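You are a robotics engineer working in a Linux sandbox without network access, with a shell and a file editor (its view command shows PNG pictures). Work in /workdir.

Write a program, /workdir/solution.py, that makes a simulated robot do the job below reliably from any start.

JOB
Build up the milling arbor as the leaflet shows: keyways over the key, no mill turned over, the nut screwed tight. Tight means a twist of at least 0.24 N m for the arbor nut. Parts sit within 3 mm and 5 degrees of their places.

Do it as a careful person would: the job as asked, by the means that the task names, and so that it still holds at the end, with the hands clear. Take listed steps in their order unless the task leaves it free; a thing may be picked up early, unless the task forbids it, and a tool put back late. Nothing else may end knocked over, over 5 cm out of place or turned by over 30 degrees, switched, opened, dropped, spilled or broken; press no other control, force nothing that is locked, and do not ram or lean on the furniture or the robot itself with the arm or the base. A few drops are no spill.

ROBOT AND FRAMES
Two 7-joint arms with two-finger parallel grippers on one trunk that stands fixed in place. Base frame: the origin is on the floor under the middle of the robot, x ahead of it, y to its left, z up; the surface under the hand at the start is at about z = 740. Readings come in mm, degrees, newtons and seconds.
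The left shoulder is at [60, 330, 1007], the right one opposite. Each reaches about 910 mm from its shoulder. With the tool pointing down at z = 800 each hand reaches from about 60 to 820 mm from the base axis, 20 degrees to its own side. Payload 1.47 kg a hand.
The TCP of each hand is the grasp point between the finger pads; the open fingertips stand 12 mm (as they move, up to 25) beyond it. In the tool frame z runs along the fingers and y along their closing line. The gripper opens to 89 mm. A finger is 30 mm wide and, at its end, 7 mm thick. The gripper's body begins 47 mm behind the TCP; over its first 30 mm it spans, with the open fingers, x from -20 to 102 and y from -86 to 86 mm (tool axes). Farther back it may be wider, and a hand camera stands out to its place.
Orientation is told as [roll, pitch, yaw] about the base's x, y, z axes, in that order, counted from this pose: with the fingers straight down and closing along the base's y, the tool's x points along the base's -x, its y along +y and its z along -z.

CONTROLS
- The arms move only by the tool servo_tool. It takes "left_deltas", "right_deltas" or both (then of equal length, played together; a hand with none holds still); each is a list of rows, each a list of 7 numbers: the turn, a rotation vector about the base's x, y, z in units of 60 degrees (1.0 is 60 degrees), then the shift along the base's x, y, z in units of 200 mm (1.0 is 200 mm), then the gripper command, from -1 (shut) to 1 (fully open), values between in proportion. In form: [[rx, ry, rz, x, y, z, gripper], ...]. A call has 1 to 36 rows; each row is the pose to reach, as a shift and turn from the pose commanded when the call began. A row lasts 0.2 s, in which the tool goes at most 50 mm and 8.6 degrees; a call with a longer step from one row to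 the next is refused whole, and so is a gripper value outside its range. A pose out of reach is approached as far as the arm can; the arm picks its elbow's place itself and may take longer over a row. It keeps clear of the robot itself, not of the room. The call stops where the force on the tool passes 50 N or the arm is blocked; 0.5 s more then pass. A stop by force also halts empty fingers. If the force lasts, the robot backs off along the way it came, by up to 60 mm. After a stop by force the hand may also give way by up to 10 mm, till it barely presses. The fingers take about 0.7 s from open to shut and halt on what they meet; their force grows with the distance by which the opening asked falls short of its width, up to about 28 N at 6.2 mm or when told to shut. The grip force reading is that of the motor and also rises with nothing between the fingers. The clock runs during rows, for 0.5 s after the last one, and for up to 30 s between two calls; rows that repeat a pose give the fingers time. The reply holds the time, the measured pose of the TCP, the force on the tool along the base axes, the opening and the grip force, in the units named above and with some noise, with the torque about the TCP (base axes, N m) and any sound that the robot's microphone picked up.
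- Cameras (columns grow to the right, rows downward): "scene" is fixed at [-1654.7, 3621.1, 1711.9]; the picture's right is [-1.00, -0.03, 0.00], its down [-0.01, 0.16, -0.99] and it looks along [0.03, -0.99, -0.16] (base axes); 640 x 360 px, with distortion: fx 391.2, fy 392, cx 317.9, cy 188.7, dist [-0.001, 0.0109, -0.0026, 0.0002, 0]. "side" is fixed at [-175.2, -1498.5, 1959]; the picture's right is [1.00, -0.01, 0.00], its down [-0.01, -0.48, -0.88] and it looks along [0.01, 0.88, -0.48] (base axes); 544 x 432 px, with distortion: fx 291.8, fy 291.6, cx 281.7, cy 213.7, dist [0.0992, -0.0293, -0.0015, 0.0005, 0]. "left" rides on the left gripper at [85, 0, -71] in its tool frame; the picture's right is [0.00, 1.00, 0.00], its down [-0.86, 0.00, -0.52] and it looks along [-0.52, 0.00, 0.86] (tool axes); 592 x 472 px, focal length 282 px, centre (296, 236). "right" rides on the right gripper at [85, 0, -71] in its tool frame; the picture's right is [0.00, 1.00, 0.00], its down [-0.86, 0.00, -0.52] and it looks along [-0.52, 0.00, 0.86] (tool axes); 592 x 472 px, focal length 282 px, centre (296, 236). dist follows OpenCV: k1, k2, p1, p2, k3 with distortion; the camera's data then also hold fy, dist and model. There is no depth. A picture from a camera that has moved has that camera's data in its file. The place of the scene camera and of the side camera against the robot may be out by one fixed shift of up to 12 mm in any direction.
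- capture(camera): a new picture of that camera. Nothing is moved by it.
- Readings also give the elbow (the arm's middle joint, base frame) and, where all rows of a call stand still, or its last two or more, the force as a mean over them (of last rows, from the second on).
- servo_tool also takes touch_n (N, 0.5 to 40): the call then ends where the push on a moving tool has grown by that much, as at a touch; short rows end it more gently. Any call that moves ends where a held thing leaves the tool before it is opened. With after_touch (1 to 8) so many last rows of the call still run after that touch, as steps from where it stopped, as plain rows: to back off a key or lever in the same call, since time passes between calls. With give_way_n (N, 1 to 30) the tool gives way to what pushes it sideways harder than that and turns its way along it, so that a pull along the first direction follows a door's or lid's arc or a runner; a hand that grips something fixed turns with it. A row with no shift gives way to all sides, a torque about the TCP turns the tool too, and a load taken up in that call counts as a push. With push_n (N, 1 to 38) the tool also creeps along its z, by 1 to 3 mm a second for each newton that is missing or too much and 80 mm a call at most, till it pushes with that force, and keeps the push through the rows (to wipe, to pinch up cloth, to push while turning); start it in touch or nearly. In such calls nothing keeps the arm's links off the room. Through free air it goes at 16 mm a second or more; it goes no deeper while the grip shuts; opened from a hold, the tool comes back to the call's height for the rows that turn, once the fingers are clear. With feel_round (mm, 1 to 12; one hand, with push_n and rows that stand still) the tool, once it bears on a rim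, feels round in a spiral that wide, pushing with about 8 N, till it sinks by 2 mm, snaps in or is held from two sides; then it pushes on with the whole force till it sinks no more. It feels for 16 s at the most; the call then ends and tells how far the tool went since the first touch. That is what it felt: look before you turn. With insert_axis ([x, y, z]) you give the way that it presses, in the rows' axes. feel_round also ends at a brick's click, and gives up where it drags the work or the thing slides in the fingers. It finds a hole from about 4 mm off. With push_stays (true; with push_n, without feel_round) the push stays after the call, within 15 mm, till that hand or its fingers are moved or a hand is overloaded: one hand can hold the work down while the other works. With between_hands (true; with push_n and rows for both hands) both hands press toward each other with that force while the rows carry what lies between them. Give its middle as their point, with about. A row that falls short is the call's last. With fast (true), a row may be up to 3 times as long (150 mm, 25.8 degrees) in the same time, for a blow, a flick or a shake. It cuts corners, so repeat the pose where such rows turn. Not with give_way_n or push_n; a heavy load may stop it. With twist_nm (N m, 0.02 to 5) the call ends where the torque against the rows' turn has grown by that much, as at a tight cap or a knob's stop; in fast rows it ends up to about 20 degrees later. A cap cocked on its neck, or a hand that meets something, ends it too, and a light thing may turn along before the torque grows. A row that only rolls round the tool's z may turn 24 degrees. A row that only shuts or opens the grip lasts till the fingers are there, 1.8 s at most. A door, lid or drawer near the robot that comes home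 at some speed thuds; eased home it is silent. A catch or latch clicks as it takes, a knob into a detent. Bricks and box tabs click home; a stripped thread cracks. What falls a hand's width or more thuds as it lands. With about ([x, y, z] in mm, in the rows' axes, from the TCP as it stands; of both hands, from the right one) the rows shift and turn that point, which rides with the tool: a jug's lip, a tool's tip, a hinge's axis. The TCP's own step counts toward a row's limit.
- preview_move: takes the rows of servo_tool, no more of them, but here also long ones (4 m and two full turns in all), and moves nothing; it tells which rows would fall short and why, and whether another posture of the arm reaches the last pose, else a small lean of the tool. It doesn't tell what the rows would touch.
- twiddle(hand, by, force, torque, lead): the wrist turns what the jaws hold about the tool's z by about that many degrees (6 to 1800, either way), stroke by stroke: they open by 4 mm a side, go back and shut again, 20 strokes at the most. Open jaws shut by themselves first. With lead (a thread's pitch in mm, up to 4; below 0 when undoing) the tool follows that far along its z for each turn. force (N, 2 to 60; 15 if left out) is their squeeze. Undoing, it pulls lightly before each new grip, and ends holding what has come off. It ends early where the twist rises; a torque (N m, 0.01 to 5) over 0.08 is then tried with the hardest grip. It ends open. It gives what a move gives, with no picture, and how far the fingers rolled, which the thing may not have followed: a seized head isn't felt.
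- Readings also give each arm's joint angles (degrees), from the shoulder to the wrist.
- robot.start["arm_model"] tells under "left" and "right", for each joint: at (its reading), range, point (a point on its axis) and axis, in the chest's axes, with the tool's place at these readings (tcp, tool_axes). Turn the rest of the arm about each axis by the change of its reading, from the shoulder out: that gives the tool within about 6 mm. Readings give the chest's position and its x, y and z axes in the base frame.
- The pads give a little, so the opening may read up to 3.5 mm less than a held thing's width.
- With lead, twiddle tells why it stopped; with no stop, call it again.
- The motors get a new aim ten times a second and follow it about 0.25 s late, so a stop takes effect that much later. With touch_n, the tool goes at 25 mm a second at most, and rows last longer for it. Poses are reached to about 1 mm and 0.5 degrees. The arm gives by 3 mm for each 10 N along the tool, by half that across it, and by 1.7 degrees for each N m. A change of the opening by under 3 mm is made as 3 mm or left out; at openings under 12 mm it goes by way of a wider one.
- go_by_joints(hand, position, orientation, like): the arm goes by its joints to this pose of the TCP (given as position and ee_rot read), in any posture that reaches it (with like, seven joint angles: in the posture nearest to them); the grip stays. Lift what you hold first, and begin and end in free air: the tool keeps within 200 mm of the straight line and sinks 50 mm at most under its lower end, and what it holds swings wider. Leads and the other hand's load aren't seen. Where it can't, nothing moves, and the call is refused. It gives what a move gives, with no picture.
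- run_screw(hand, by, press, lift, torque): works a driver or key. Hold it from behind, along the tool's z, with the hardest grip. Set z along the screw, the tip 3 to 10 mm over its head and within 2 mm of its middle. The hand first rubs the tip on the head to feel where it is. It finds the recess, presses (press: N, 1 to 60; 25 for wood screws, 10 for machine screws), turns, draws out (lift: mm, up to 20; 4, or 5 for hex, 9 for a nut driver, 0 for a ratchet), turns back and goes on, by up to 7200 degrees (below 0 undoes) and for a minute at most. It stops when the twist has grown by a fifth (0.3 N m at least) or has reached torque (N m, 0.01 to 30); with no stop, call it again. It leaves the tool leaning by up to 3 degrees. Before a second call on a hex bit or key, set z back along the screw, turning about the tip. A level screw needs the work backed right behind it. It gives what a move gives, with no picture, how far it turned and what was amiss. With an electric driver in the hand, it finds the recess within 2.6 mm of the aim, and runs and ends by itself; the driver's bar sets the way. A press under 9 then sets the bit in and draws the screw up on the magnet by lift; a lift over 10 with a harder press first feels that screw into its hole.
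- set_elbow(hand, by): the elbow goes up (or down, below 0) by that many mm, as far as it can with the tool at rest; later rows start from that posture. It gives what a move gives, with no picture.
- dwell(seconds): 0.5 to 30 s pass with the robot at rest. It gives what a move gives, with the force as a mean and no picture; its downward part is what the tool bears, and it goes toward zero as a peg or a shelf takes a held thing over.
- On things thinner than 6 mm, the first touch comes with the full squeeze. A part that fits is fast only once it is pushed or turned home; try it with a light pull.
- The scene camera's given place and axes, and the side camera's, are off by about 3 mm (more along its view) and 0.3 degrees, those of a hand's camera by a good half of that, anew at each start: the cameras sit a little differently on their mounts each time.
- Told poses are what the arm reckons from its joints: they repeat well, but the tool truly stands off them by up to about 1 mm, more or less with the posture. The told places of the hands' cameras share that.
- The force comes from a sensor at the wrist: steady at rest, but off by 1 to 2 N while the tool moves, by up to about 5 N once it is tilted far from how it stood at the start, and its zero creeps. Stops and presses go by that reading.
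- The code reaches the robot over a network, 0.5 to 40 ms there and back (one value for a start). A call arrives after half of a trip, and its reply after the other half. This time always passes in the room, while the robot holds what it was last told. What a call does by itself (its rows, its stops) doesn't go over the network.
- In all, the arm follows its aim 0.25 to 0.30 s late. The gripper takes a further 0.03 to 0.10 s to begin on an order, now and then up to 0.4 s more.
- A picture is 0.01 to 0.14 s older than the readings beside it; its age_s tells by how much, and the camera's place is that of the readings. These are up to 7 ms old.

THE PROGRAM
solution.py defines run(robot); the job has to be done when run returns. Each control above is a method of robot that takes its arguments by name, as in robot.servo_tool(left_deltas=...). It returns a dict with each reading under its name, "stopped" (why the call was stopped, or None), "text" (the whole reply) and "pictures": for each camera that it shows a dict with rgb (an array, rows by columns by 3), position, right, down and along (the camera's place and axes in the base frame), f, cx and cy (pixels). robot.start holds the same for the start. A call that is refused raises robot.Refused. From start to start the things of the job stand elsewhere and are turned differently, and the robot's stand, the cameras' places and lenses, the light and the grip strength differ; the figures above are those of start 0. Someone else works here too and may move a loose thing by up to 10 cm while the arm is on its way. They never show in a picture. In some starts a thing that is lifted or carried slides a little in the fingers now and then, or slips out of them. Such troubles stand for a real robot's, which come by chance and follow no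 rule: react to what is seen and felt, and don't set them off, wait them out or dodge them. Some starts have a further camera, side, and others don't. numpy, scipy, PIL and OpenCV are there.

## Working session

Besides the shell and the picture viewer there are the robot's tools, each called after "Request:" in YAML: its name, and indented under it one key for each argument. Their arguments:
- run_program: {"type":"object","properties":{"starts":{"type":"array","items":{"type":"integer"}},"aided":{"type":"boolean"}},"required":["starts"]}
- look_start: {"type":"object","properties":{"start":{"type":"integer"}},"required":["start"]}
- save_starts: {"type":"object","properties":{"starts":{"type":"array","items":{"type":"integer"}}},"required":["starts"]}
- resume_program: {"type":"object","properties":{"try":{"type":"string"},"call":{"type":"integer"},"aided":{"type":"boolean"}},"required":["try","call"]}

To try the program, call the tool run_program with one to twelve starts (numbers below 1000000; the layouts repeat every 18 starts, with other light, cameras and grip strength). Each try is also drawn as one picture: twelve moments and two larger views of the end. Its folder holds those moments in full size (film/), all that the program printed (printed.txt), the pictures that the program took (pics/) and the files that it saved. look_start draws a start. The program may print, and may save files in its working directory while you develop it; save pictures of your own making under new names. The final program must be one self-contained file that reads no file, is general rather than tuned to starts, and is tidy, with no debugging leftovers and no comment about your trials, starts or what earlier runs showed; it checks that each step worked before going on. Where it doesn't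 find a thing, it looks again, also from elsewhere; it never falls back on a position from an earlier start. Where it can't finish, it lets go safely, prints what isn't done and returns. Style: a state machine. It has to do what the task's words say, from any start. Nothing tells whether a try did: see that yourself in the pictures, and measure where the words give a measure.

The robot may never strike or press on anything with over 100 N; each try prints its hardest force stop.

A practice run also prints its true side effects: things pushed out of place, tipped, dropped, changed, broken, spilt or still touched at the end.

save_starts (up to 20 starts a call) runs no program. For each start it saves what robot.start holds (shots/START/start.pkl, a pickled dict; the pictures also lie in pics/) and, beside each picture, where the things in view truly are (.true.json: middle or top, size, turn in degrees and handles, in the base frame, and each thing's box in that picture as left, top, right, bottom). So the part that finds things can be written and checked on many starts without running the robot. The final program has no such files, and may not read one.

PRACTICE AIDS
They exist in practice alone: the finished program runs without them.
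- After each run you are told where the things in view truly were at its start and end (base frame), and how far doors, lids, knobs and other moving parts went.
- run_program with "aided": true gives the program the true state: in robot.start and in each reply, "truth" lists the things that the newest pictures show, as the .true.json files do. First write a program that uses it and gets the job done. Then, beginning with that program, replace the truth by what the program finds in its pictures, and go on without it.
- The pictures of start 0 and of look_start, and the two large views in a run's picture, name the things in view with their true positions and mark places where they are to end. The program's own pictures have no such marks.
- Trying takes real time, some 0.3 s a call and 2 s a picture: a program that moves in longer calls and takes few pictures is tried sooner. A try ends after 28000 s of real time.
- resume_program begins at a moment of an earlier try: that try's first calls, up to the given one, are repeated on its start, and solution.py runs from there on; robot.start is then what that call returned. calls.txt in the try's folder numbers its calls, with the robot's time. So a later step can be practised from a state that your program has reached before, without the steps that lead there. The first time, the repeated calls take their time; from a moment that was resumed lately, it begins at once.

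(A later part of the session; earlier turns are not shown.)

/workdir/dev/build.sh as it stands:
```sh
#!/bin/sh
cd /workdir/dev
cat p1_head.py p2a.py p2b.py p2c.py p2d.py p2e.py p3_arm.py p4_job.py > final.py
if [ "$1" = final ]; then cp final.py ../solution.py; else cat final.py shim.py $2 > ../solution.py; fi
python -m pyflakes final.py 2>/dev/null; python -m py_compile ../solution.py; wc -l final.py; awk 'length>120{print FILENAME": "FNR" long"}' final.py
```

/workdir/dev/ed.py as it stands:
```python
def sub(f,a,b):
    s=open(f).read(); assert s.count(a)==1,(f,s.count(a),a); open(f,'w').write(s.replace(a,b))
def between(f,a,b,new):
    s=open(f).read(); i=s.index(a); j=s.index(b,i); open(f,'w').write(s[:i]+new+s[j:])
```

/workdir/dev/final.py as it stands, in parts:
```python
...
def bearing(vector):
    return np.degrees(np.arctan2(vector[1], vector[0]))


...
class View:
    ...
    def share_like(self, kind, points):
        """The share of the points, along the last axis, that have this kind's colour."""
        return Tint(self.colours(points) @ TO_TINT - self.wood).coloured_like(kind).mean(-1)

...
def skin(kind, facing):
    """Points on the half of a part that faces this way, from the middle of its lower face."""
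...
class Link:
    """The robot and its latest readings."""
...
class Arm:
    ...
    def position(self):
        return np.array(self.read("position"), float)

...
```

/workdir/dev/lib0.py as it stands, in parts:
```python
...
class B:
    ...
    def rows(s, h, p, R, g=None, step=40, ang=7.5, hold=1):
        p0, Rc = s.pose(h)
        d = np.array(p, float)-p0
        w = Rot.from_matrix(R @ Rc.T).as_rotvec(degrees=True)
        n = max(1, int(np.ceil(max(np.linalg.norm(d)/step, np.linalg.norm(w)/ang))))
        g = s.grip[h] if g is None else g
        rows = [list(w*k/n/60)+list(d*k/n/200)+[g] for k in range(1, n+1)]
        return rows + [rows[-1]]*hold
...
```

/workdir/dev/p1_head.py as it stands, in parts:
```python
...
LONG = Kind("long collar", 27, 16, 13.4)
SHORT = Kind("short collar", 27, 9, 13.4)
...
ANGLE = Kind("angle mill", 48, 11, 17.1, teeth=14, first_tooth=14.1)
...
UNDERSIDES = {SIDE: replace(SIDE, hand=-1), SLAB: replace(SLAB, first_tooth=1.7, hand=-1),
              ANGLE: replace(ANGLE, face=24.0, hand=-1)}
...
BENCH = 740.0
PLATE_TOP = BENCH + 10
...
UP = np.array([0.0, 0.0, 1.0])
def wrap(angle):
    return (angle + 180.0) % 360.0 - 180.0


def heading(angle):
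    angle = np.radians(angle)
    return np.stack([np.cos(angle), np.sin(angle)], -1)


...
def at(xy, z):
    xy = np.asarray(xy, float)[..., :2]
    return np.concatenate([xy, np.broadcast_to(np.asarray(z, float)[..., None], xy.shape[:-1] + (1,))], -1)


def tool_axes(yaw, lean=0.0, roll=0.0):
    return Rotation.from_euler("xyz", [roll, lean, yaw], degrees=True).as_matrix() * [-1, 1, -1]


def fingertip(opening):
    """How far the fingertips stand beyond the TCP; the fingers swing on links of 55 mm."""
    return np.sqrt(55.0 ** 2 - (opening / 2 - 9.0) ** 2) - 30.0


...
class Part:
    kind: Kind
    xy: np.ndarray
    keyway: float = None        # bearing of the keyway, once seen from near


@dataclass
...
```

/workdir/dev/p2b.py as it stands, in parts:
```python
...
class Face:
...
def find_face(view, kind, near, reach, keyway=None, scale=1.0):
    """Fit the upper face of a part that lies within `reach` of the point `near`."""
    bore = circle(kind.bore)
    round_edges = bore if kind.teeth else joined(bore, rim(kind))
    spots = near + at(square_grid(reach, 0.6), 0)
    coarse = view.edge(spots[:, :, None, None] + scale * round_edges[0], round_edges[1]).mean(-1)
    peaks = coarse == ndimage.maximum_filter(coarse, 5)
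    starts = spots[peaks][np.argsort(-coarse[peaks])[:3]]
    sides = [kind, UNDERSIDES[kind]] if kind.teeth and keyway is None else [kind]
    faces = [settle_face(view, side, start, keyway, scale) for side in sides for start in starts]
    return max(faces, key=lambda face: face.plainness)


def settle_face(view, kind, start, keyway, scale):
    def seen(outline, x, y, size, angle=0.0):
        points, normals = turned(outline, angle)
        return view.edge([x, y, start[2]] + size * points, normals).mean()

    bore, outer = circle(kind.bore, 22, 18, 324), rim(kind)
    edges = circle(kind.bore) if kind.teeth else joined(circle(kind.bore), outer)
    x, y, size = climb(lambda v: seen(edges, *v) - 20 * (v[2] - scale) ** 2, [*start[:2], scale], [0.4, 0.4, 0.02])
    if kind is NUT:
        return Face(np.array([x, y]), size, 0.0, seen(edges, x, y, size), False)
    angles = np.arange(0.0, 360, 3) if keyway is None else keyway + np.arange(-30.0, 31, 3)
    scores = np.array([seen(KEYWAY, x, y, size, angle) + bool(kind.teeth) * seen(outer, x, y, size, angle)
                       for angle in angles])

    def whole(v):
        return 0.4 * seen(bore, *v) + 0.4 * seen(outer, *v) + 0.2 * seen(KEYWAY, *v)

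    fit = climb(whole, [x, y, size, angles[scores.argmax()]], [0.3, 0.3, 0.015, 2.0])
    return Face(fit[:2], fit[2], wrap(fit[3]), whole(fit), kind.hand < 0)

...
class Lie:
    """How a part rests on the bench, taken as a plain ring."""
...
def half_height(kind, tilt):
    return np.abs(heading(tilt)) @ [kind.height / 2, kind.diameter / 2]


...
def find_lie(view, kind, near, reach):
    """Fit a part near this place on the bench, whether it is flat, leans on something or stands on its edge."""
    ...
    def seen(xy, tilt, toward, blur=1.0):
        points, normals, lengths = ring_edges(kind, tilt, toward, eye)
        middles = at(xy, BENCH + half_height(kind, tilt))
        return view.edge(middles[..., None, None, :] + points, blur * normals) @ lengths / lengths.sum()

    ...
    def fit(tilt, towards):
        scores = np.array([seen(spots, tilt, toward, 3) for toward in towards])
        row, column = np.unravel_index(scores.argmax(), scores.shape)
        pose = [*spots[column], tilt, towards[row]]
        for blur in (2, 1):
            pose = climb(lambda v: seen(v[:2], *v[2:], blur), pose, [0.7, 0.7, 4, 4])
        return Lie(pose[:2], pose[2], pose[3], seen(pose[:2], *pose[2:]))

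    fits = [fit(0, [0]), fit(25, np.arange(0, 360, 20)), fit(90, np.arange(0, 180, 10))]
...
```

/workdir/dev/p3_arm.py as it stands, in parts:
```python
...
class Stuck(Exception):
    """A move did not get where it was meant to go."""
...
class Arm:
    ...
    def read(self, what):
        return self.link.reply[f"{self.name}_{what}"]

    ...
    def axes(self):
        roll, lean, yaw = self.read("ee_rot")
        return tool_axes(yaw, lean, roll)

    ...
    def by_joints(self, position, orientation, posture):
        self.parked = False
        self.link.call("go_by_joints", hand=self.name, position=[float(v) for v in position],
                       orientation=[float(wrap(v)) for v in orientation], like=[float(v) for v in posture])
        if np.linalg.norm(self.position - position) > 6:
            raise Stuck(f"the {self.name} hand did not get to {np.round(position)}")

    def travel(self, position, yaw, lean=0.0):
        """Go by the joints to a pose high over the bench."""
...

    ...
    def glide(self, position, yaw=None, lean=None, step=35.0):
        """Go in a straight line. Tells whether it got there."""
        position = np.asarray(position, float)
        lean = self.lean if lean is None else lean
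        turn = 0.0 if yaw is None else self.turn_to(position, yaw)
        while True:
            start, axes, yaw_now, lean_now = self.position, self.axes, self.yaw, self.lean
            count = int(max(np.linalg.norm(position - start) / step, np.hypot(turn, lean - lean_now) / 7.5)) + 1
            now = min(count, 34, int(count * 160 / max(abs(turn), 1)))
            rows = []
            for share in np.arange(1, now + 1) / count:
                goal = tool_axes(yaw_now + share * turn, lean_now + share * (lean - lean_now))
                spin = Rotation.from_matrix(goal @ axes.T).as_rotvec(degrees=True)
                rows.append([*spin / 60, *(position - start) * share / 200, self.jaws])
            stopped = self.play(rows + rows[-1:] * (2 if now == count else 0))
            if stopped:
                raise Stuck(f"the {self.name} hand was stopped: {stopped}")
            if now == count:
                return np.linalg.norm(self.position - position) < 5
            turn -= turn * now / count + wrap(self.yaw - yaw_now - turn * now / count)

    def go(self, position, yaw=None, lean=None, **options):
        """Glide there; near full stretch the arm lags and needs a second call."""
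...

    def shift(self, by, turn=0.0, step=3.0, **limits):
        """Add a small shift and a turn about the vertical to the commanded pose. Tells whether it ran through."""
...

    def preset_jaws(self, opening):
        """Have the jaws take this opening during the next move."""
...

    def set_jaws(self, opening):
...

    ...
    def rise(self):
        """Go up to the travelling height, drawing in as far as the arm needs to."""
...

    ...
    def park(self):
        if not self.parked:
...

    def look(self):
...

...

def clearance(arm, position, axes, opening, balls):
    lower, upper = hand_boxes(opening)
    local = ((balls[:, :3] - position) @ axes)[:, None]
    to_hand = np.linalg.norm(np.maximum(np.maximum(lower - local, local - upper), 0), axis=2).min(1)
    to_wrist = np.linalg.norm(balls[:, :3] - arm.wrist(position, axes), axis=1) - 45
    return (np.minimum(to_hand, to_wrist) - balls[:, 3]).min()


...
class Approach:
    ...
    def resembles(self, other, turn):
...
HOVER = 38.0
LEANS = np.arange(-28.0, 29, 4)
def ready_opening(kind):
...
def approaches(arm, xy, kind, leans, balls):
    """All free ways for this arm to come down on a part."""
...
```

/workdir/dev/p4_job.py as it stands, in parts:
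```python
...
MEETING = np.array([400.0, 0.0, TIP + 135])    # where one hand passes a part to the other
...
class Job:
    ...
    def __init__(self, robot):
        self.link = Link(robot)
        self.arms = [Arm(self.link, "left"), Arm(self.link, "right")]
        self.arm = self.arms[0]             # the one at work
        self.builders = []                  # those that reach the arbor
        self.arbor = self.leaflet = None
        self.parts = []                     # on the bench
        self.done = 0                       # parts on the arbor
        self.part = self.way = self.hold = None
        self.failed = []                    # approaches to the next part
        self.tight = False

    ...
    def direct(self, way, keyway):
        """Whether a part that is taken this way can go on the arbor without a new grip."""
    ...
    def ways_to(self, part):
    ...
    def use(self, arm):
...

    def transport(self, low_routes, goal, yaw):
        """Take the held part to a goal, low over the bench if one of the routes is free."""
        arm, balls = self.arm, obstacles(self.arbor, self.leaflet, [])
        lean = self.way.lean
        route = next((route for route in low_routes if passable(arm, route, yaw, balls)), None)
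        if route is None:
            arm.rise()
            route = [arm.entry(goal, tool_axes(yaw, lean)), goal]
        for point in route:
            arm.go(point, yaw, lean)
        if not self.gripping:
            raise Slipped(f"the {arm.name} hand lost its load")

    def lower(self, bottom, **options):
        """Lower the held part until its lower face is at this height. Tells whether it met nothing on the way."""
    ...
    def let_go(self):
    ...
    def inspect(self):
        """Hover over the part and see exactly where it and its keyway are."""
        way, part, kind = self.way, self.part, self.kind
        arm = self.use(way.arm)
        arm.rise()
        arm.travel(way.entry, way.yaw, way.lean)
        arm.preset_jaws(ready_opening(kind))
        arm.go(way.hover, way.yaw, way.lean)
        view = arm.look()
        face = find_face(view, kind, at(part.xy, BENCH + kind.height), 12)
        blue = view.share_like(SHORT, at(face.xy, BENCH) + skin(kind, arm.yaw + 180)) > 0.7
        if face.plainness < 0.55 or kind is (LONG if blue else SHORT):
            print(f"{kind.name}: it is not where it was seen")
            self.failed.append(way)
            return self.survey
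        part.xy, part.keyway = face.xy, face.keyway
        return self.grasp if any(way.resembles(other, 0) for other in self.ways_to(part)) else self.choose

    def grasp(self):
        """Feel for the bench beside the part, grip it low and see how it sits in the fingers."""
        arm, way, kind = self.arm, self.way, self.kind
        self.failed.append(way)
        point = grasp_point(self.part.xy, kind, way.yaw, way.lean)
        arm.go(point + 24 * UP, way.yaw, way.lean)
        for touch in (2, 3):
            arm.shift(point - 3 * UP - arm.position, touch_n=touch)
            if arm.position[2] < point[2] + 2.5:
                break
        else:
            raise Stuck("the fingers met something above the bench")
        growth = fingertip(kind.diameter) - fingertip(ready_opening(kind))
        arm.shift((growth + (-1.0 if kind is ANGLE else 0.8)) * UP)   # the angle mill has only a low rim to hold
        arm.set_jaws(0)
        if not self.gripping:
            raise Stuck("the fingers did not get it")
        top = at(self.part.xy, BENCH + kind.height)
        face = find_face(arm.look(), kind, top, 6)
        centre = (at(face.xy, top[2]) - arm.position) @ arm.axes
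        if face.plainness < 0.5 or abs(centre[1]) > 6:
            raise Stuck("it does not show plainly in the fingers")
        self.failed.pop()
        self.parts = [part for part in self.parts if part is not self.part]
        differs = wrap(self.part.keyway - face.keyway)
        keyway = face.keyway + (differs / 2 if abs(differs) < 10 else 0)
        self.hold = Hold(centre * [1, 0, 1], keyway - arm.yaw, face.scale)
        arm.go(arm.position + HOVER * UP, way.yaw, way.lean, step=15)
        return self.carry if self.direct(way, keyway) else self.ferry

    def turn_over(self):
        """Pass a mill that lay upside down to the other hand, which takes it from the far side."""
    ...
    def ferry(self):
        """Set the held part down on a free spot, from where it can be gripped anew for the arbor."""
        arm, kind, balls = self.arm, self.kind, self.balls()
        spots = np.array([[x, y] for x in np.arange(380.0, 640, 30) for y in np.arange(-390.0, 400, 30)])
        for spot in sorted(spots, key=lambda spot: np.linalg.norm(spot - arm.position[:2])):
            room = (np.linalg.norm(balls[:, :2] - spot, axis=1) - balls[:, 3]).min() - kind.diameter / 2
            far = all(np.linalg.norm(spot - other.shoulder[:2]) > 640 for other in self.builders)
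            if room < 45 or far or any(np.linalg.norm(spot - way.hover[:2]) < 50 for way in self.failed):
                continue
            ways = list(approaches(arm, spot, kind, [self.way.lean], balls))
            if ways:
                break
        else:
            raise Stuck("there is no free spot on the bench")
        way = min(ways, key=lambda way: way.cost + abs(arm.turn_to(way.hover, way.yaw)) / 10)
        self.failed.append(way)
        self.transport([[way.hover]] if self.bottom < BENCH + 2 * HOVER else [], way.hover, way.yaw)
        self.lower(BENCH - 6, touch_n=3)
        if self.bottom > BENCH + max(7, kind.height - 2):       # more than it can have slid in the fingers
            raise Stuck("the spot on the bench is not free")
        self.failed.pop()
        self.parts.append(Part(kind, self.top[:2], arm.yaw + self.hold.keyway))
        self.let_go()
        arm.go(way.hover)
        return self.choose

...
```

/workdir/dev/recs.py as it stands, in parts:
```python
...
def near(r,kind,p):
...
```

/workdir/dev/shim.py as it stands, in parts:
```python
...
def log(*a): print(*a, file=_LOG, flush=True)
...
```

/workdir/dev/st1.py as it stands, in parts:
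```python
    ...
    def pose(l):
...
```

```bash
cd /workdir/dev; python - <<'E'
from ed import *
f='p2b.py'
between(f,'''    sides = [kind, UNDERSIDES[kind]] if''','''def settle_face''','''    sides = [kind, UNDERSIDES[kind]] if kind.teeth and keyway is None else [kind]

    def best(starts):
        faces = [settle_face(view, side, start, keyway, scale) for side in sides for start in starts]
        return max(faces, key=lambda face: face.plainness)

    face = best(spots[peaks][np.argsort(-coarse[peaks])[:3]])
    return best([at(face.xy, near[2])]) if len(sides) > 1 else face


''')
sub(f,'''    starts = spots[peaks][np.argsort(-coarse[peaks])[:3]]
''','')
sub(f,'''        return Lie(pose[:2], pose[2], pose[3], seen(pose[:2], *pose[2:]))
''','''        tilt = wrap(2 * pose[2]) / 2
        return Lie(pose[:2], abs(tilt), pose[3] + 180 * (tilt < 0), seen(pose[:2], *pose[2:]))
''')
f='p1_head.py'
sub(f,'''    keyway: float = None        # bearing of the keyway, once seen from near
''','''    keyway: float = None        # bearing of the keyway, once seen from near
    upside_down: bool = False
''')
f='p4_job.py'
between(f,'''        face = find_face(view, kind, at(part.xy, BENCH + kind.height), 12)''','''    def grasp(self):''','''        face = find_face(view, kind, at(part.xy, BENCH + kind.height), 12)
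        if face.plainness < 0.8:
            self.lie = find_lie(view, kind, part.xy, 21)
            if self.lie.tilt > 15 and self.lie.plainness > 0.45:
                print(f"{kind.name}: it does not lie flat")
                return self.topple
            face = find_face(view, kind, at(self.lie.xy, BENCH + kind.height), 12)
        blue = view.share_like(SHORT, at(face.xy, BENCH) + skin(kind, arm.yaw + 180)) > 0.7
        if face.plainness < 0.55 or kind is (LONG if blue else SHORT):
            print(f"{kind.name}: it is not where it was seen")
            self.failed.append(way)
            return self.survey
        part.xy, part.keyway, part.upside_down = face.xy, face.keyway, face.upside_down
        return self.grasp if any(way.resembles(other, 0) for other in self.ways_to(part)) else self.choose

    def topple(self):
        """With shut fingers, push over a part that stands on its edge, or push it off what it leans on."""
        part, lie, kind = self.part, self.lie, self.kind
        balls = self.balls(but=part)
        pushes = heading(lie.toward + np.array([0, 180] if lie.tilt > 60 else [0]))
        push = max(pushes, key=lambda push: room_at(lie.xy + kind.diameter * push, balls))
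        tall = balls[balls[:, 2] > PLATE_TOP + 5]
        ways = [way for arm in self.arms for way in approaches(arm, lie.xy, kind, LEANS, tall)]
        if not ways:
            raise Stuck("no hand gets at it")
        way = min(ways, key=lambda way: way.cost + 300 * abs(np.prod(heading(way.yaw - lie.toward))))
        self.failed.append(self.way)
        behind = half_height(kind, 90 - lie.tilt) + np.abs(heading(way.yaw - lie.toward)) @ [15, 7] + 6
        tip = at(lie.xy - behind * push, BENCH + 2 * half_height(kind, lie.tilt) - 5)
        start = tip - fingertip(0) * tool_axes(way.yaw, way.lean)[:, 2]
        arm = self.approach(way, 0, start + 20 * UP)
        arm.shift(-20 * UP, touch_n=3)
        arm.shift(at((6 + 0.7 * kind.diameter) * push, 0), touch_n=8)
        arm.go(arm.position + HOVER * UP)
        part.xy, part.keyway = lie.xy + 0.75 * kind.diameter * push, None
        return self.choose

''')
sub(f,'''        arm = self.use(way.arm)
        arm.rise()
        arm.travel(way.entry, way.yaw, way.lean)
        arm.preset_jaws(ready_opening(kind))
        arm.go(way.hover, way.yaw, way.lean)
        view = arm.look()
''','''        arm = self.approach(way, ready_opening(kind), way.hover)
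        view = arm.look()
''')
sub(f,'''    def transport(self,''','''    def approach(self, way, opening, goal):
        """Bring an empty hand down to a goal near the bench."""
        arm = self.use(way.arm)
        arm.rise()
        arm.travel(way.entry, way.yaw, way.lean)
        arm.preset_jaws(opening)
        arm.go(goal, way.yaw, way.lean)
        return arm

    def transport(self,''')
sub(f,"        self.part = self.way = self.hold = None\n","        self.part = self.lie = self.way = self.hold = None\n")
sub(f,"if face.plainness < 0.5 or abs(centre[1]) > 6:","if face.plainness < 0.5 or abs(centre[1]) > 6 or face.upside_down != self.part.upside_down:")
sub(f,'''        return self.carry if self.direct(way, keyway) else self.ferry
''','''        if face.upside_down and not way.lean:
            return self.turn_over
        return self.carry if self.direct(way, keyway) else self.ferry
''')
sub(f,'''            room = (np.linalg.norm(balls[:, :2] - spot, axis=1) - balls[:, 3]).min() - kind.diameter / 2
''','''            room = room_at(spot, balls) - kind.diameter / 2
''')
f='p3_arm.py'
sub(f,'''def clearance(arm,''','''def room_at(xy, balls):
    return (np.linalg.norm(balls[:, :2] - xy, axis=1) - balls[:, 3]).min()


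def clearance(arm,''')
E
cat > tum1.py <<'E'

# ---- experiment: every part is first put on its edge, turned over, or leant on the plate; the job must cope
_rng = np.random.default_rng()
_SPOILT = set()
def set_on_edge(self):
    giver, kind = self.arm, self.kind
    taker = next(a for a in self.arms if a is not giver)
    giver.park(); giver.by_joints(MEETING - [0, 0, 60], [-90 * giver.side, 270, 0], [16, -12, 0, 144, 102, 78, 46])
    mid = self.top + giver.axes[:, 2] * kind.height / 2
    taker.set_jaws(kind.height + 10)
    up = 24 + 0.27 * kind.diameter
    taker.travel(mid + [0, 0, up + 40], 180); taker.shift(mid + [0, 0, up] - taker.position, touch_n=5); taker.set_jaws(0)
    giver.set_jaws(ready_opening(kind)); giver.shift(-90 * giver.axes[:, 2], step=20); self.hold = None
    self.use(taker).park()
    balls = self.balls()
    spots = [s for s in _rng.uniform([400, -450], [720, 450], (300, 2)) if room_at(s, balls) > 45]
    for spot in spots:
        ways = list(approaches(taker, spot, kind, [0], balls))
        if ways: break
    way = ways[_rng.integers(len(ways))]
    taker.travel(way.entry, way.yaw); taker.go(way.hover + 45 * UP); taker.shift(-75 * UP, touch_n=3)
    taker.set_jaws(kind.height + 8); taker.go(taker.position + 50 * UP)
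def lean_on_plate(self):
    arm, kind, balls = self.arm, self.kind, self.balls()
    tall = balls[balls[:, 2] > PLATE_TOP + 5]
    for _ in range(60):
        spot = self.arbor.xy + _rng.uniform(-25, 25) * heading(self.arbor.key) + _rng.choice([-1, 1]) * (62 + 0.15 * kind.diameter) * heading(self.arbor.key + 90)
        ways = list(approaches(arm, spot, kind, [self.way.lean], tall))
        if ways: break
    else: return set_on_edge(self)
    way = min(ways, key=lambda w: w.cost)
    self.transport([], way.hover, way.yaw); self.lower(BENCH, touch_n=3); self.let_go(); arm.go(way.hover)
_grasp = Job.grasp
def grasp(self):
    nxt = _grasp(self)
    if self.done in _SPOILT or self.way.lean: return nxt
    _SPOILT.add(self.done)
    how = _rng.choice(['edge', 'edge', 'lean'] if not self.kind.teeth else ['flip', 'lean'] if self.kind is ANGLE else ['edge', 'flip', 'lean'])
    print('SPOIL', self.kind.name, how); log('SPOIL', how)
    if how == 'flip': self.turn_over(); self.ferry()
    elif how == 'edge': set_on_edge(self)
    else: lean_on_plate(self)
    return self.survey
Job.grasp = grasp
E
./build.sh dev tum1.py
```

```text
1438 final.py
```

Request:
run_program:
  starts: [63,64,65]
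  aided: true

```text
start 63: the program ran to its end; ended at 136 s after 89 calls; force stops 0; side effects: none; picture: runs/023_start63/film.png
truly, at the start (base frame, mm): long collar middle [605.0, 176.0, 748.0], turned 138.0 degrees; side mill middle [457.0, -96.0, 745.0], turned -141.0 degrees; short collar middle [638.0, 394.0, 744.0], turned -154.0 degrees; slab mill middle [747.0, -144.0, 750.0], turned -96.0 degrees; short collar middle [505.0, 115.0, 744.0], turned 60.0 degrees; side mill middle [436.0, 65.0, 745.0], turned 114.0 degrees; long collar middle [464.0, 386.0, 748.0], turned 163.0 degrees; angle mill middle [610.0, -90.0, 745.0], turned -88.0 degrees; short collar middle [664.0, 217.0, 744.0], turned 57.0 degrees; running bush middle [520.0, -297.0, 751.0], turned 85.0 degrees; long collar middle [676.0, 100.0, 748.0], turned -146.0 degrees; arbor nut middle [594.0, 289.0, 747.0], turned -39.0 degrees
truly, at the end (base frame, mm): long collar middle [408.0, -123.0, 748.0], turned -175.0 degrees; side mill middle [457.0, -96.0, 745.0], turned -141.0 degrees; slab mill middle [747.0, -144.0, 750.0], turned -96.0 degrees; short collar middle [505.0, 115.0, 744.0], turned 60.0 degrees; side mill middle [436.0, 65.0, 745.0], turned 114.0 degrees; angle mill middle [610.0, -90.0, 745.0], turned -88.0 degrees; short collar middle [664.0, 217.0, 744.0], turned 57.0 degrees; running bush middle [520.0, -297.0, 751.0], turned 85.0 degrees; long collar middle [676.0, 100.0, 748.0], turned -146.0 degrees; arbor nut middle [594.0, 289.0, 747.0], turned -39.0 degrees; cover nut middle [570.0, -630.0, 747.0], turned 90.0 degrees
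SPOIL long collar lean
long collar: servo_tool was refused: row 1 steps farther than a row can; nothing moved
long collar: servo_tool was refused: row 1 steps farther than a row can; nothing moved
long collar: servo_tool was refused: row 1 steps farther than a row can; nothing moved
long collar: servo_tool was refused: row 1 steps farther than a row can; nothing moved
long collar: servo_tool was refused: row 1 steps farther than a row can; nothing moved
long collar: servo_tool was refused: row 1 steps farther than a row can; nothing moved
long collar: servo_tool was refused: row 1 steps farther than a row can; nothing moved
long collar: servo_tool was refused: row 1 steps farther than a row can; nothing moved
long collar: servo_tool was refused: row 1 steps farther than a row can; nothing moved
long collar: servo_tool was refused: row 1 steps farther than a row can; nothing moved
servo_tool was refused: row 1 steps farther than a row can; nothing moved
Not done: long collar, side mill, short collar, slab mill, short collar, side mill, long collar, angle mill, short collar, running bush, long collar, arbor nut

start 64: the program ran to its end; ended at 98 s after 71 calls; force stops 0; side effects: none; picture: runs/023_start64/film.png
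truly, at the start (base frame, mm): long collar middle [546.0, 414.0, 748.0], turned -55.0 degrees; side mill middle [664.0, 183.0, 745.0], turned 18.0 degrees; short collar middle [633.0, 328.0, 744.0], turned 70.0 degrees; slab mill middle [632.0, -271.0, 750.0], turned -13.0 degrees; short collar middle [541.0, 311.0, 744.0], turned -18.0 degrees; side mill middle [570.0, -116.0, 745.0], turned -67.0 degrees; long collar middle [639.0, 483.0, 748.0], turned -126.0 degrees; angle mill middle [653.0, -154.0, 745.0], turned -164.0 degrees; short collar middle [682.0, 110.0, 744.0], turned 119.0 degrees; running bush middle [770.0, -150.0, 751.0], turned 3.0 degrees; long collar middle [446.0, 237.0, 748.0], turned 47.0 degrees; arbor nut middle [554.0, 206.0, 747.0], turned 7.0 degrees
truly, at the end (base frame, mm): short collar middle [541.0, 311.0, 744.0], turned -18.0 degrees; long collar middle [354.0, -120.0, 748.0], turned 170.0 degrees; arbor nut middle [554.0, 206.0, 747.0], turned 7.0 degrees; cover nut middle [570.0, -580.0, 747.0], turned 90.0 degrees
SPOIL long collar edge
long collar: servo_tool was refused: row 1 steps farther than a row can; nothing moved
long collar: servo_tool was refused: row 1 steps farther than a row can; nothing moved
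long collar: servo_tool was refused: row 1 steps farther than a row can; nothing moved
long collar: servo_tool was refused: row 1 steps farther than a row can; nothing moved
long collar: servo_tool was refused: row 1 steps farther than a row can; nothing moved
long collar: servo_tool was refused: row 1 steps farther than a row can; nothing moved
long collar: servo_tool was refused: row 1 steps farther than a row can; nothing moved
long collar: servo_tool was refused: row 1 steps farther than a row can; nothing moved
long collar: servo_tool was refused: row 1 steps farther than a row can; nothing moved
long collar: servo_tool was refused: row 1 steps farther than a row can; nothing moved
servo_tool was refused: row 1 steps farther than a row can; nothing moved
Not done: long collar, side mill, short collar, slab mill, short collar, side mill, long collar, angle mill, short collar, running bush, long collar, arbor nut

start 65: the program ran to its end; ended at 99 s after 71 calls; force stops 0; side effects: none; picture: runs/023_start65/film.png
truly, at the start (base frame, mm): long collar middle [686.0, 9.0, 748.0], turned -53.0 degrees; side mill middle [766.0, -61.0, 745.0], turned -63.0 degrees; short collar middle [587.0, 460.0, 744.0], turned 24.0 degrees; slab mill middle [629.0, -174.0, 750.0], turned -69.0 degrees; short collar middle [692.0, 351.0, 744.0], turned 123.0 degrees; side mill middle [559.0, -304.0, 745.0], turned -26.0 degrees; long collar middle [562.0, 151.0, 748.0], turned -125.0 degrees; angle mill middle [613.0, -8.0, 745.0], turned -8.0 degrees; short collar middle [600.0, 297.0, 744.0], turned 107.0 degrees; running bush middle [405.0, -88.0, 751.0], turned 160.0 degrees; long collar middle [628.0, 230.0, 748.0], turned -139.0 degrees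; arbor nut middle [597.0, 370.0, 747.0], turned -88.0 degrees
truly, at the end (base frame, mm): long collar middle [686.0, 9.0, 748.0], turned -53.0 degrees; side mill middle [766.0, -61.0, 745.0], turned -63.0 degrees; slab mill middle [629.0, -174.0, 750.0], turned -69.0 degrees; side mill middle [559.0, -304.0, 745.0], turned -26.0 degrees; long collar middle [562.0, 151.0, 748.0], turned -125.0 degrees; angle mill middle [613.0, -8.0, 745.0], turned -8.0 degrees; short collar middle [600.0, 297.0, 744.0], turned 107.0 degrees; running bush middle [405.0, -88.0, 751.0], turned 160.0 degrees; long collar middle [374.0, -74.0, 748.0], turned -94.0 degrees; arbor nut middle [597.0, 370.0, 747.0], turned -88.0 degrees; cover nut middle [620.0, -580.0, 747.0], turned 90.0 degrees
SPOIL long collar edge
long collar: servo_tool was refused: row 1 steps farther than a row can; nothing moved
long collar: servo_tool was refused: row 1 steps farther than a row can; nothing moved
long collar: servo_tool was refused: row 1 steps farther than a row can; nothing moved
long collar: servo_tool was refused: row 1 steps farther than a row can; nothing moved
long collar: servo_tool was refused: row 1 steps farther than a row can; nothing moved
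long collar: servo_tool was refused: row 1 steps farther than a row can; nothing moved
long collar: servo_tool was refused: row 1 steps farther than a row can; nothing moved
long collar: servo_tool was refused: row 1 steps farther than a row can; nothing moved
long collar: servo_tool was refused: row 1 steps farther than a row can; nothing moved
long collar: servo_tool was refused: row 1 steps farther than a row can; nothing moved
servo_tool was refused: row 1 steps farther than a row can; nothing moved
Not done: long collar, side mill, short collar, slab mill, short collar, side mill, long collar, angle mill, short collar, running bush, long collar, arbor nut
```

```bash
cd /workdir/dev; python - <<'E'
from ed import *
f='p3_arm.py'
sub(f,'''            start, axes, yaw_now, lean_now = self.position, self.axes, self.yaw, self.lean
            count = int(max(np.linalg.norm(position - start) / step, np.hypot(turn, lean - lean_now) / 7.5)) + 1
''','''            start, axes, (roll, lean_now, yaw_now) = self.position, self.axes, self.read("ee_rot")
            spin = np.hypot(turn, lean - lean_now) + abs(roll)
            count = int(max(np.linalg.norm(position - start) / step, spin / 7.5)) + 1
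''')
sub(f,'''lean_now + share * (lean - lean_now))
                spin = Rotation.from_matrix(goal @ axes.T).as_rotvec(degrees=True)
                rows.append([*spin / 60,''','''lean_now + share * (lean - lean_now), (1 - share) * roll)
                rotation = Rotation.from_matrix(goal @ axes.T).as_rotvec(degrees=True)
                rows.append([*rotation / 60,''')
sub('tum1.py',"MEETING - [0, 0, 60]","MEETING - [0, 0, 40]")
E
./build.sh dev tum1.py
```

```text
1439 final.py
```

Request:
run_program:
  starts: [63,64,65]
  aided: true

```text
start 63: the program ran to its end; ended at 1232 s after 707 calls; force stops 0; side effects: none; picture: runs/024_start63/film.png
truly, at the start (base frame, mm): long collar middle [605.0, 176.0, 748.0], turned 138.0 degrees; side mill middle [457.0, -96.0, 745.0], turned -141.0 degrees; short collar middle [638.0, 394.0, 744.0], turned -154.0 degrees; slab mill middle [747.0, -144.0, 750.0], turned -96.0 degrees; short collar middle [505.0, 115.0, 744.0], turned 60.0 degrees; side mill middle [436.0, 65.0, 745.0], turned 114.0 degrees; long collar middle [464.0, 386.0, 748.0], turned 163.0 degrees; angle mill middle [610.0, -90.0, 745.0], turned -88.0 degrees; short collar middle [664.0, 217.0, 744.0], turned 57.0 degrees; running bush middle [520.0, -297.0, 751.0], turned 85.0 degrees; long collar middle [676.0, 100.0, 748.0], turned -146.0 degrees; arbor nut middle [594.0, 289.0, 747.0], turned -39.0 degrees
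truly, at the end (base frame, mm): side mill middle [590.0, 50.0, 807.0], turned -87.0 degrees; short collar middle [638.0, 394.0, 744.0], turned -154.0 degrees; slab mill middle [590.0, 50.0, 831.0], turned -92.0 degrees; side mill middle [614.0, -25.0, 752.0], turned -87.0 degrees; long collar middle [464.0, 386.0, 748.0], turned 163.0 degrees; angle mill middle [610.0, -90.0, 745.0], turned -88.0 degrees; short collar middle [590.0, 50.0, 845.0], turned -90.0 degrees; running bush middle [520.0, -297.0, 751.0], turned 85.0 degrees; long collar middle [676.0, 100.0, 748.0], turned -146.0 degrees; arbor nut middle [594.0, 289.0, 747.0], turned -39.0 degrees; cover nut middle [570.0, -630.0, 747.0], turned 90.0 degrees
SPOIL long collar edge
long collar: the left hand lost its load
SPOIL side mill edge
side mill: the left hand lost its load
side mill: the left hand lost its load
side mill: the left hand lost its load
SPOIL short collar edge
short collar: the left hand lost its load
short collar: the left hand lost its load
SPOIL slab mill lean
slab mill: it does not lie flat
SPOIL short collar edge
short collar: the left hand lost its load
side mill: it does not lie flat
SPOIL side mill lean
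Not done: side mill, long collar, angle mill, short collar, running bush, long collar, arbor nut

start 64: the program ran to its end; ended at 1405 s after 809 calls; force stops 0; side effects: none; picture: runs/024_start64/film.png
truly, at the start (base frame, mm): long collar middle [546.0, 414.0, 748.0], turned -55.0 degrees; side mill middle [664.0, 183.0, 745.0], turned 18.0 degrees; short collar middle [633.0, 328.0, 744.0], turned 70.0 degrees; slab mill middle [632.0, -271.0, 750.0], turned -13.0 degrees; short collar middle [541.0, 311.0, 744.0], turned -18.0 degrees; side mill middle [570.0, -116.0, 745.0], turned -67.0 degrees; long collar middle [639.0, 483.0, 748.0], turned -126.0 degrees; angle mill middle [653.0, -154.0, 745.0], turned -164.0 degrees; short collar middle [682.0, 110.0, 744.0], turned 119.0 degrees; running bush middle [770.0, -150.0, 751.0], turned 3.0 degrees; long collar middle [446.0, 237.0, 748.0], turned 47.0 degrees; arbor nut middle [554.0, 206.0, 747.0], turned 7.0 degrees
truly, at the end (base frame, mm): long collar middle [590.0, 100.0, 868.0], turned 90.0 degrees; side mill middle [590.0, 100.0, 807.0], turned -90.0 degrees; slab mill middle [590.0, 100.0, 831.0], turned -91.0 degrees; side mill middle [590.0, 100.0, 855.0], turned -89.0 degrees; long collar middle [639.0, 483.0, 748.0], turned -126.0 degrees; angle mill middle [567.0, 25.0, 752.0], turned 93.0 degrees; short collar middle [682.0, 110.0, 744.0], turned 119.0 degrees; arbor nut middle [554.0, 206.0, 747.0], turned 7.0 degrees; cover nut middle [570.0, -580.0, 747.0], turned 90.0 degrees
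SPOIL long collar edge
SPOIL side mill edge
SPOIL short collar edge
SPOIL slab mill flip
SPOIL short collar lean
short collar: it does not lie flat
side mill: it does not lie flat
SPOIL side mill flip
SPOIL long collar lean
SPOIL angle mill lean
Not done: angle mill, short collar, running bush, long collar, arbor nut

start 65: the program ran to its end; ended at 355 s after 167 calls; force stops 0; side effects: none; picture: runs/024_start65/film.png
truly, at the start (base frame, mm): long collar middle [686.0, 9.0, 748.0], turned -53.0 degrees; side mill middle [766.0, -61.0, 745.0], turned -63.0 degrees; short collar middle [587.0, 460.0, 744.0], turned 24.0 degrees; slab mill middle [629.0, -174.0, 750.0], turned -69.0 degrees; short collar middle [692.0, 351.0, 744.0], turned 123.0 degrees; side mill middle [559.0, -304.0, 745.0], turned -26.0 degrees; long collar middle [562.0, 151.0, 748.0], turned -125.0 degrees; angle mill middle [613.0, -8.0, 745.0], turned -8.0 degrees; short collar middle [600.0, 297.0, 744.0], turned 107.0 degrees; running bush middle [405.0, -88.0, 751.0], turned 160.0 degrees; long collar middle [628.0, 230.0, 748.0], turned -139.0 degrees; arbor nut middle [597.0, 370.0, 747.0], turned -88.0 degrees
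truly, at the end (base frame, mm): long collar middle [686.0, 9.0, 748.0], turned -53.0 degrees; side mill middle [766.0, -61.0, 745.0], turned -63.0 degrees; slab mill middle [629.0, -174.0, 750.0], turned -69.0 degrees; side mill middle [559.0, -304.0, 745.0], turned -26.0 degrees; long collar middle [562.0, 151.0, 748.0], turned -125.0 degrees; angle mill middle [613.0, -8.0, 745.0], turned -8.0 degrees; short collar middle [600.0, 297.0, 744.0], turned 107.0 degrees; running bush middle [405.0, -88.0, 751.0], turned 160.0 degrees; long collar middle [427.0, 72.0, 753.0], turned -180.0 degrees; arbor nut middle [597.0, 370.0, 747.0], turned -88.0 degrees; cover nut middle [620.0, -580.0, 747.0], turned 90.0 degrees
SPOIL long collar lean
long collar: it does not lie flat
long collar: it does not lie flat
long collar: it does not lie flat
long collar: it does not lie flat
long collar: it does not lie flat
long collar: it does not lie flat
long collar: it does not lie flat
long collar: it does not lie flat
long collar: it does not lie flat
Not done: long collar, side mill, short collar, slab mill, short collar, side mill, long collar, angle mill, short collar, running bush, long collar, arbor nut
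```

```bash
cd /workdir/runs; grep -A10 -m3 "^= find_lie" 024_start65/log.txt | cut -c1-230 | sed 's/ q \[[^]]*\]//' ; grep -h "^= find_lie" 024_start6[34]/log.txt | cut -c1-200; grep -B9 -m2 "^MISHAP" 024_start63/log.txt | cut -c1-230| sed 's/ q \[[^]]*\]//'; grep -A22 -m1 "SPOIL edge" 024_start64/log.txt | cut -c1-230| sed 's/ q \[[^]]*\]//' | tail -17
```

```text
= find_lie inspect long collar [424.84  18.49] tilt 87 toward 270 pl 0.64 TRUE ([426.0, 19.0, 754.0], 'kw', 87.0, 'tilt', 90)
STATE topple 0 long collar 
74 137.2 servo l  [422.3, 18.3, 1029.9] [0.0, -0.1, 179.9] F [0.3, -0.3, -0.1] w 40.9 
75 140.7 go_by l  [379.9, 460.9, 1096.6] [-0.1, 0.0, 100.0] F [-0.1, -0.2, -0.2] w 40.9 
76 143.4 go_by r  [425.2, 17.2, 1029.7] [-0.1, -0.1, -90.3] F [-0.2, 0.5, -0.2] w 24.1 
77 146.5 servo r  [425.1, -10.0, 807.4] [0.3, 0.1, -89.5] F [-0.4, 0.3, -0.1] w 0.0 
78 148.8 servo r {'touch_n': 3} [424.8, -10.3, 787.7] [0.2, 0.1, -89.6] F [-0.4, 0.4, 0.1] w 0.0 
79 151.6 servo r {'touch_n': 8} [425.2, 15.0, 786.8] [0.2, 0.1, -89.6] F [-0.4, 0.3, 0.0] w 0.0 
80 152.9 servo r  [424.8, 14.9, 825.6] [0.2, 0.1, -89.6] F [-0.3, 0.4, -0.2] w 0.0 
STATE choose 0 long collar 
= way [425.    38.74] None right left -140.0 0 0.0
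--
= find_lie inspect long collar [426.42  38.35] tilt 89 toward 271 pl 0.77 TRUE ([427.0, 38.0, 753.0], 'kw', 90.0, 'tilt', 90)
STATE topple 0 long collar 
86 167.7 servo l  [425.2, 39.0, 1030.2] [0.0, 0.0, -139.8] F [0.4, -0.3, -0.1] w 40.9 
87 171.0 go_by l  [426.9, 38.6, 1029.9] [0.0, 0.1, 89.9] F [0.0, -0.2, -0.1] w 40.9 
88 173.3 servo l  [426.3, 8.9, 806.2] [0.0, 0.0, 89.9] F [0.0, -0.1, 0.1] w 0.0 
89 175.7 servo l {'touch_n': 3} [427.1, 8.7, 786.5] [-0.1, 0.0, 90.0] F [0.3, -0.1, 0.3] w 0.0 
90 178.4 servo l {'touch_n': 8} [425.9, 33.3, 786.8] [-0.1, 0.0, 90.0] F [0.4, -0.2, 0.2] w 0.0 
91 179.7 servo l  [426.1, 33.2, 824.4] [0.0, 0.0, 90.0] F [0.2, 0.1, -0.2] w 0.0 
STATE choose 0 long collar 
= way [425.94  58.6 ] None left left -100.0 0 0.0
STATE inspect 0 long collar 
--
= find_lie inspect long collar [426.16  56.64] tilt 88 toward 271 pl 0.78 TRUE ([426.0, 57.0, 753.0], 'kw', 90.0, 'tilt', 90)
STATE topple 0 long collar 
96 191.7 servo l  [425.3, 58.5, 1030.0] [0.1, 0.0, -99.9] F [0.0, -0.1, -0.1] w 41.2 
97 194.0 go_by l  [426.1, 56.5, 1029.7] [0.0, -0.1, 179.8] F [-0.1, -0.2, 0.1] w 41.2 
98 196.3 servo l  [426.2, 35.5, 806.6] [0.0, 0.2, -179.6] F [0.1, -0.1, 0.1] w 0.0 
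99 198.7 servo l {'touch_n': 3} [426.6, 35.3, 787.3] [0.0, 0.2, -179.6] F [-0.1, -0.2, 0.2] w 0.0 
100 201.4 servo l {'touch_n': 8} [426.3, 59.7, 787.0] [0.0, 0.2, -179.6] F [0.0, -0.2, 0.1] w 0.0 
101 202.7 servo l  [426.2, 59.5, 824.5] [0.0, 0.2, -179.6] F [0.1, -0.1, -0.1] w 0.0 
STATE choose 0 long collar 
= way [425.93  76.89] None left left 30.0 0 0.0
STATE inspect 0 long collar 
= find_lie inspect slab mill [420.27 -53.94] tilt 90 toward 318 pl 0.49 TRUE ([420.0, -54.0, 761.0], 'kw', 140.0, 'tilt', 90)
= find_lie inspect side mill [ 614.25 -147.87] tilt 88 toward 96 pl 0.60 TRUE ([613.0, -147.0, 766.0], 'kw', -84.0, 'tilt', 90)
= find_lie inspect long collar [416.69 -84.71] tilt 0 toward 3 pl 0.78 TRUE ([416.0, -85.0, 748.0], 'kw', 27.0, 'tilt', 0)
= find_lie inspect short collar [541.92 311.39] tilt 0 toward 6 pl 0.70 TRUE ([541.0, 311.0, 744.0], 'kw', -108.0, 'tilt', 0)
= find_lie inspect short collar [633.67 328.  ] tilt 0 toward 2 pl 0.73 TRUE ([633.0, 328.0, 744.0], 'kw', -20.0, 'tilt', 0)
= find_lie inspect short collar [ 401.79 -139.63] tilt 0 toward 183 pl 0.74 TRUE ([401.0, -140.0, 744.0], 'kw', 23.0, 'tilt', 0)
= find_lie inspect short collar [ 401.95 -139.15] tilt 0 toward 2 pl 0.68 TRUE ([401.0, -140.0, 744.0], 'kw', 23.0, 'tilt', 0)
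= find_lie inspect short collar [403.04 -68.13] tilt 90 toward 96 pl 0.65 TRUE ([399.0, -68.0, 754.0], 'kw', 97.0, 'tilt', 90)
= find_lie inspect short collar [400.9 -85.3] tilt 0 toward 183 pl 0.69 TRUE ([400.0, -86.0, 744.0], 'kw', 83.0, 'tilt', 180)
= find_lie inspect side mill [659.7  -17.73] tilt 89 toward 60 pl 0.57 TRUE ([659.0, -18.0, 766.0], 'kw', 60.0, 'tilt', 90)
= find_lie inspect side mill [645.27 -42.93] tilt 1 toward 2 pl 0.54 TRUE ([644.0, -44.0, 745.0], 'kw', 45.0, 'tilt', 180)
= find_lie inspect side mill [ 383.11 -209.66] tilt 3 toward 34 pl 0.55 TRUE ([381.0, -209.0, 745.0], 'kw', -5.0, 'tilt', 0)
147 258.5 servo l  [457.1, -96.0, 783.7] [0.0, 0.1, 179.9] F [-0.1, 0.3, 0.0] w 66.0 
148 261.2 servo l {'touch_n': 2} [456.5, -97.0, 759.9] [0.0, 0.0, 179.9] F [-0.2, 0.3, 0.5] w 66.0 ['stopped in row 11 (left hand): TOUCH']
149 262.6 servo l  [456.4, -96.8, 763.1] [0.0, 0.1, 179.9] F [-0.2, 0.2, 0.1] w 66.0 
150 263.9 servo l  [456.6, -96.8, 763.2] [0.1, 0.1, 179.9] F [-0.1, 0.3, -0.2] w 52.0 
151 capture left 40
= find_face grasp side mill [456.34 -96.86] sc 0.987 kw 129.9 pl 1.19  off [-0.31 -0.54] TRUE ([457.0, -97.0, 745.0], 'kw', 129.0, 'tilt', 0)
152 265.7 servo l  [456.5, -97.0, 801.4] [0.0, 0.1, 179.9] F [0.0, 0.3, -1.3] w 52.0 
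STATE carry 1 side mill ('bottom 778.2', array([-0.28,  0.  , 13.2 ]), '-50.2')
153 267.2 servo l  [465.4, -78.8, 801.6] [0.0, -0.3, -145.6] F [-0.4, 0.3, 0.0] w 0.0 ['stopped in row 5 (left hand): the held thing left the tool; the commanded pose is now the measured one']
MISHAP carry side mill the left hand lost its load [465.4 -78.8 801.6] bottom 778.4
--
= find_face inspect side mill [462.45 -86.78] sc 0.985 kw 153.0 pl 1.06  off [ 1.45 -0.78] TRUE ([462.0, -87.0, 745.0], 'kw', 153.0, 'tilt', 0)
STATE grasp 1 side mill 
174 301.2 servo l  [462.6, -86.4, 783.7] [-0.2, 0.2, 179.8] F [-0.3, 0.5, 0.0] w 66.0 
175 303.9 servo l {'touch_n': 2} [462.5, -87.0, 760.0] [-0.1, 0.2, 179.8] F [-0.3, 0.6, 0.5] w 66.0 ['stopped in row 11 (left hand): TOUCH']
176 305.2 servo l  [462.4, -87.1, 763.1] [-0.2, 0.2, 179.8] F [-0.3, 0.3, 0.1] w 66.0 
177 306.8 servo l  [462.4, -86.9, 763.9] [-0.3, 0.2, 179.8] F [-0.2, 0.1, 0.0] w 51.7 
178 capture left 48
= find_face grasp side mill [462.09 -87.04] sc 0.992 kw 153.1 pl 1.15  off [-0.36 -0.26] TRUE ([462.0, -87.0, 745.0], 'kw', 152.0, 'tilt', 0)
179 308.3 servo l  [462.7, -86.9, 801.5] [0.0, -0.2, 179.8] F [-0.3, 0.8, -0.2] w 40.8 ['stopped in row 5 (left hand): the held thing left the tool; the commanded pose is now the measured one']
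MISHAP grasp side mill the left hand lost its load [462.7 -86.9 801.5] bottom 777.6
46 78.4 servo r {'touch_n': 5} [400.7, -18.5, 1077.7] [-0.4, 0.2, -180.0] F [0.2, 0.1, 0.9] w 26.0 ["stopped in row 15 (right hand): the force on the tool changed by as much as was asked (hand on the 
47 79.9 servo r  [400.7, -18.6, 1077.4] [-0.3, 0.2, -180.0] F [0.1, 0.0, 0.2] w 0.0 
48 81.3 servo l  [400.2, 0.4, 1037.5] [-107.5, -89.9, 17.3] F [3.1, 2.3, 1.6] w 40.8 ['heard: thud']
49 83.2 servo l  [399.9, 90.6, 1037.4] [-103.4, -89.9, 13.3] F [3.0, 2.3, 1.5] w 40.8 
50 86.8 go_by l  [379.6, 460.0, 1097.1] [-0.2, -0.1, 100.2] F [0.0, -0.3, 0.0] w 40.8 
51 90.4 go_by r  [379.4, -459.7, 1097.1] [0.1, -0.1, -100.0] F [0.3, 0.2, 0.2] w 0.0 
52 92.9 go_by r  [555.2, -376.1, 1029.9] [-0.1, -0.1, -30.3] F [0.1, 0.0, 0.1] w 0.0 
53 95.8 servo r  [555.4, -376.4, 846.6] [-0.1, -0.1, -30.3] F [0.1, 0.1, 0.2] w 0.0 
54 102.0 servo r {'touch_n': 3} [555.3, -376.7, 771.6] [-0.1, -0.1, -30.3] F [0.1, 0.1, 0.4] w 0.0 
55 103.3 servo r  [555.2, -376.8, 771.7] [0.1, 0.0, -30.0] F [0.2, 0.0, 0.0] w 24.0 
56 104.6 servo r  [555.4, -376.9, 821.4] [0.1, 0.0, -30.0] F [0.1, 0.1, 0.1] w 24.0 
STATE survey 0 long collar 
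57 106.8 servo r  [554.9, -376.4, 1029.7] [0.1, 0.0, -30.0] F [0.0, 0.1, 0.1] w 24.0 
58 108.5 go_by r  [559.9, -440.4, 1080.2] [0.1, 0.0, -90.3] F [0.0, 0.2, 0.3] w 24.0 
59 capture right 14
60 109.8 go_by r  [560.4, -249.3, 1080.2] [0.1, -0.1, -90.1] F [0.2, 0.0, 0.3] w 24.0 
61 capture right 15
```

```bash
cd /workdir/dev; cat > exp.py <<'E'

def run(robot):
    link = Link(robot); arm = Arm(link, 'left')
    def where():
        T = robot.capture(camera='left')['truth']
        t = min([t for t in T if t['name'] == 'long collar'], key=lambda t: np.linalg.norm(np.array(t['centre'])[:2] - arm.position[:2])); return t
    arm.set_jaws(0)
    for depth, slope in ((5, 0.3), (8, 0.5), (11, 0.7), (8, 0.8), (13, 1.0), ('drag', 0)):
        t = where(); c = np.array(t['centre'][:2], float); print(t['centre'], t['tilt'], t['yaw'])
        if t['tilt'] != 90: break
        push = heading(t['yaw']); push = push * np.sign(push[1]) * (1 if c[1] < 20 else -1)
        yaw = bearing(push) + 90; yaw = yaw if abs(wrap(yaw - 180)) < 90 else yaw + 180
        if depth == 'drag':
            s = at(c + (8 - 4 + 7) * push, BENCH + 27 + 24.3)
            arm.go(at(s, 810), yaw, 0); arm.shift((s[2] - 3 - 810) * UP, touch_n=2); print(arm.position, arm.force)
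            arm.shift(at(8 * push, 0), step=1.5); print(arm.force); arm.shift(at(12 * push, -5), step=1.5); print(arm.force); arm.shift(at(15 * push, 0))
        else:
            s = at(c - (8 + 7 + 3) * push, BENCH + 27 - depth + 24.3)
            arm.go(at(s, 810), yaw, 0); arm.go(s); arm.shift(at(3 * push, 0)); arm.shift(at(20 * push, 20 * slope), step=1.5)
        arm.go(at(arm.position, 815)); print(depth, slope, where()['tilt'])
E
cat final.py exp.py > ../solution.py
```

```text
(no output)
```

Request:
resume_program:
  try: "024_start65"
  call: 73
  aided: true

```text
start 65: the program ran to its end; ended at 194 s after 44 calls; force stops 0; side effects: none; picture: runs/025_start65/film.png
truly, at the start (base frame, mm): long collar middle [686.0, 9.0, 748.0], turned -53.0 degrees; side mill middle [766.0, -61.0, 745.0], turned -63.0 degrees; short collar middle [587.0, 460.0, 744.0], turned 24.0 degrees; slab mill middle [629.0, -174.0, 750.0], turned -69.0 degrees; short collar middle [692.0, 351.0, 744.0], turned 123.0 degrees; side mill middle [559.0, -304.0, 745.0], turned -26.0 degrees; long collar middle [562.0, 151.0, 748.0], turned -125.0 degrees; angle mill middle [613.0, -8.0, 745.0], turned -8.0 degrees; short collar middle [600.0, 297.0, 744.0], turned 107.0 degrees; running bush middle [405.0, -88.0, 751.0], turned 160.0 degrees; long collar middle [628.0, 230.0, 748.0], turned -139.0 degrees; arbor nut middle [597.0, 370.0, 747.0], turned -88.0 degrees
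truly, at the end (base frame, mm): long collar middle [686.0, 9.0, 748.0], turned -53.0 degrees; side mill middle [766.0, -61.0, 745.0], turned -63.0 degrees; slab mill middle [629.0, -174.0, 750.0], turned -69.0 degrees; side mill middle [559.0, -304.0, 745.0], turned -26.0 degrees; long collar middle [562.0, 151.0, 748.0], turned -125.0 degrees; angle mill middle [613.0, -8.0, 745.0], turned -8.0 degrees; short collar middle [600.0, 297.0, 744.0], turned 107.0 degrees; running bush middle [405.0, -88.0, 751.0], turned 160.0 degrees; long collar middle [423.0, 19.0, 753.0], turned 177.0 degrees; arbor nut middle [597.0, 370.0, 747.0], turned -88.0 degrees; cover nut middle [620.0, -580.0, 747.0], turned 90.0 degrees
[426.0, 19.0, 754.0] 90 177.0
5 0.3 90
[418.0, 20.0, 753.0] 90 177.0
8 0.5 90
[425.0, 20.0, 753.0] 90 177.0
11 0.7 90
[434.0, 19.0, 753.0] 90 177.0
8 0.8 90
[431.0, 19.0, 753.0] 90 177.0
13 1.0 90
[423.0, 19.0, 753.0] 90 177.0
[412.3  19.3 789.4] [0.2 0.  0.3]
[ 0.1 -0.2  0.2]
[ 0.1 -0.1  0.1]
drag 0 90
```

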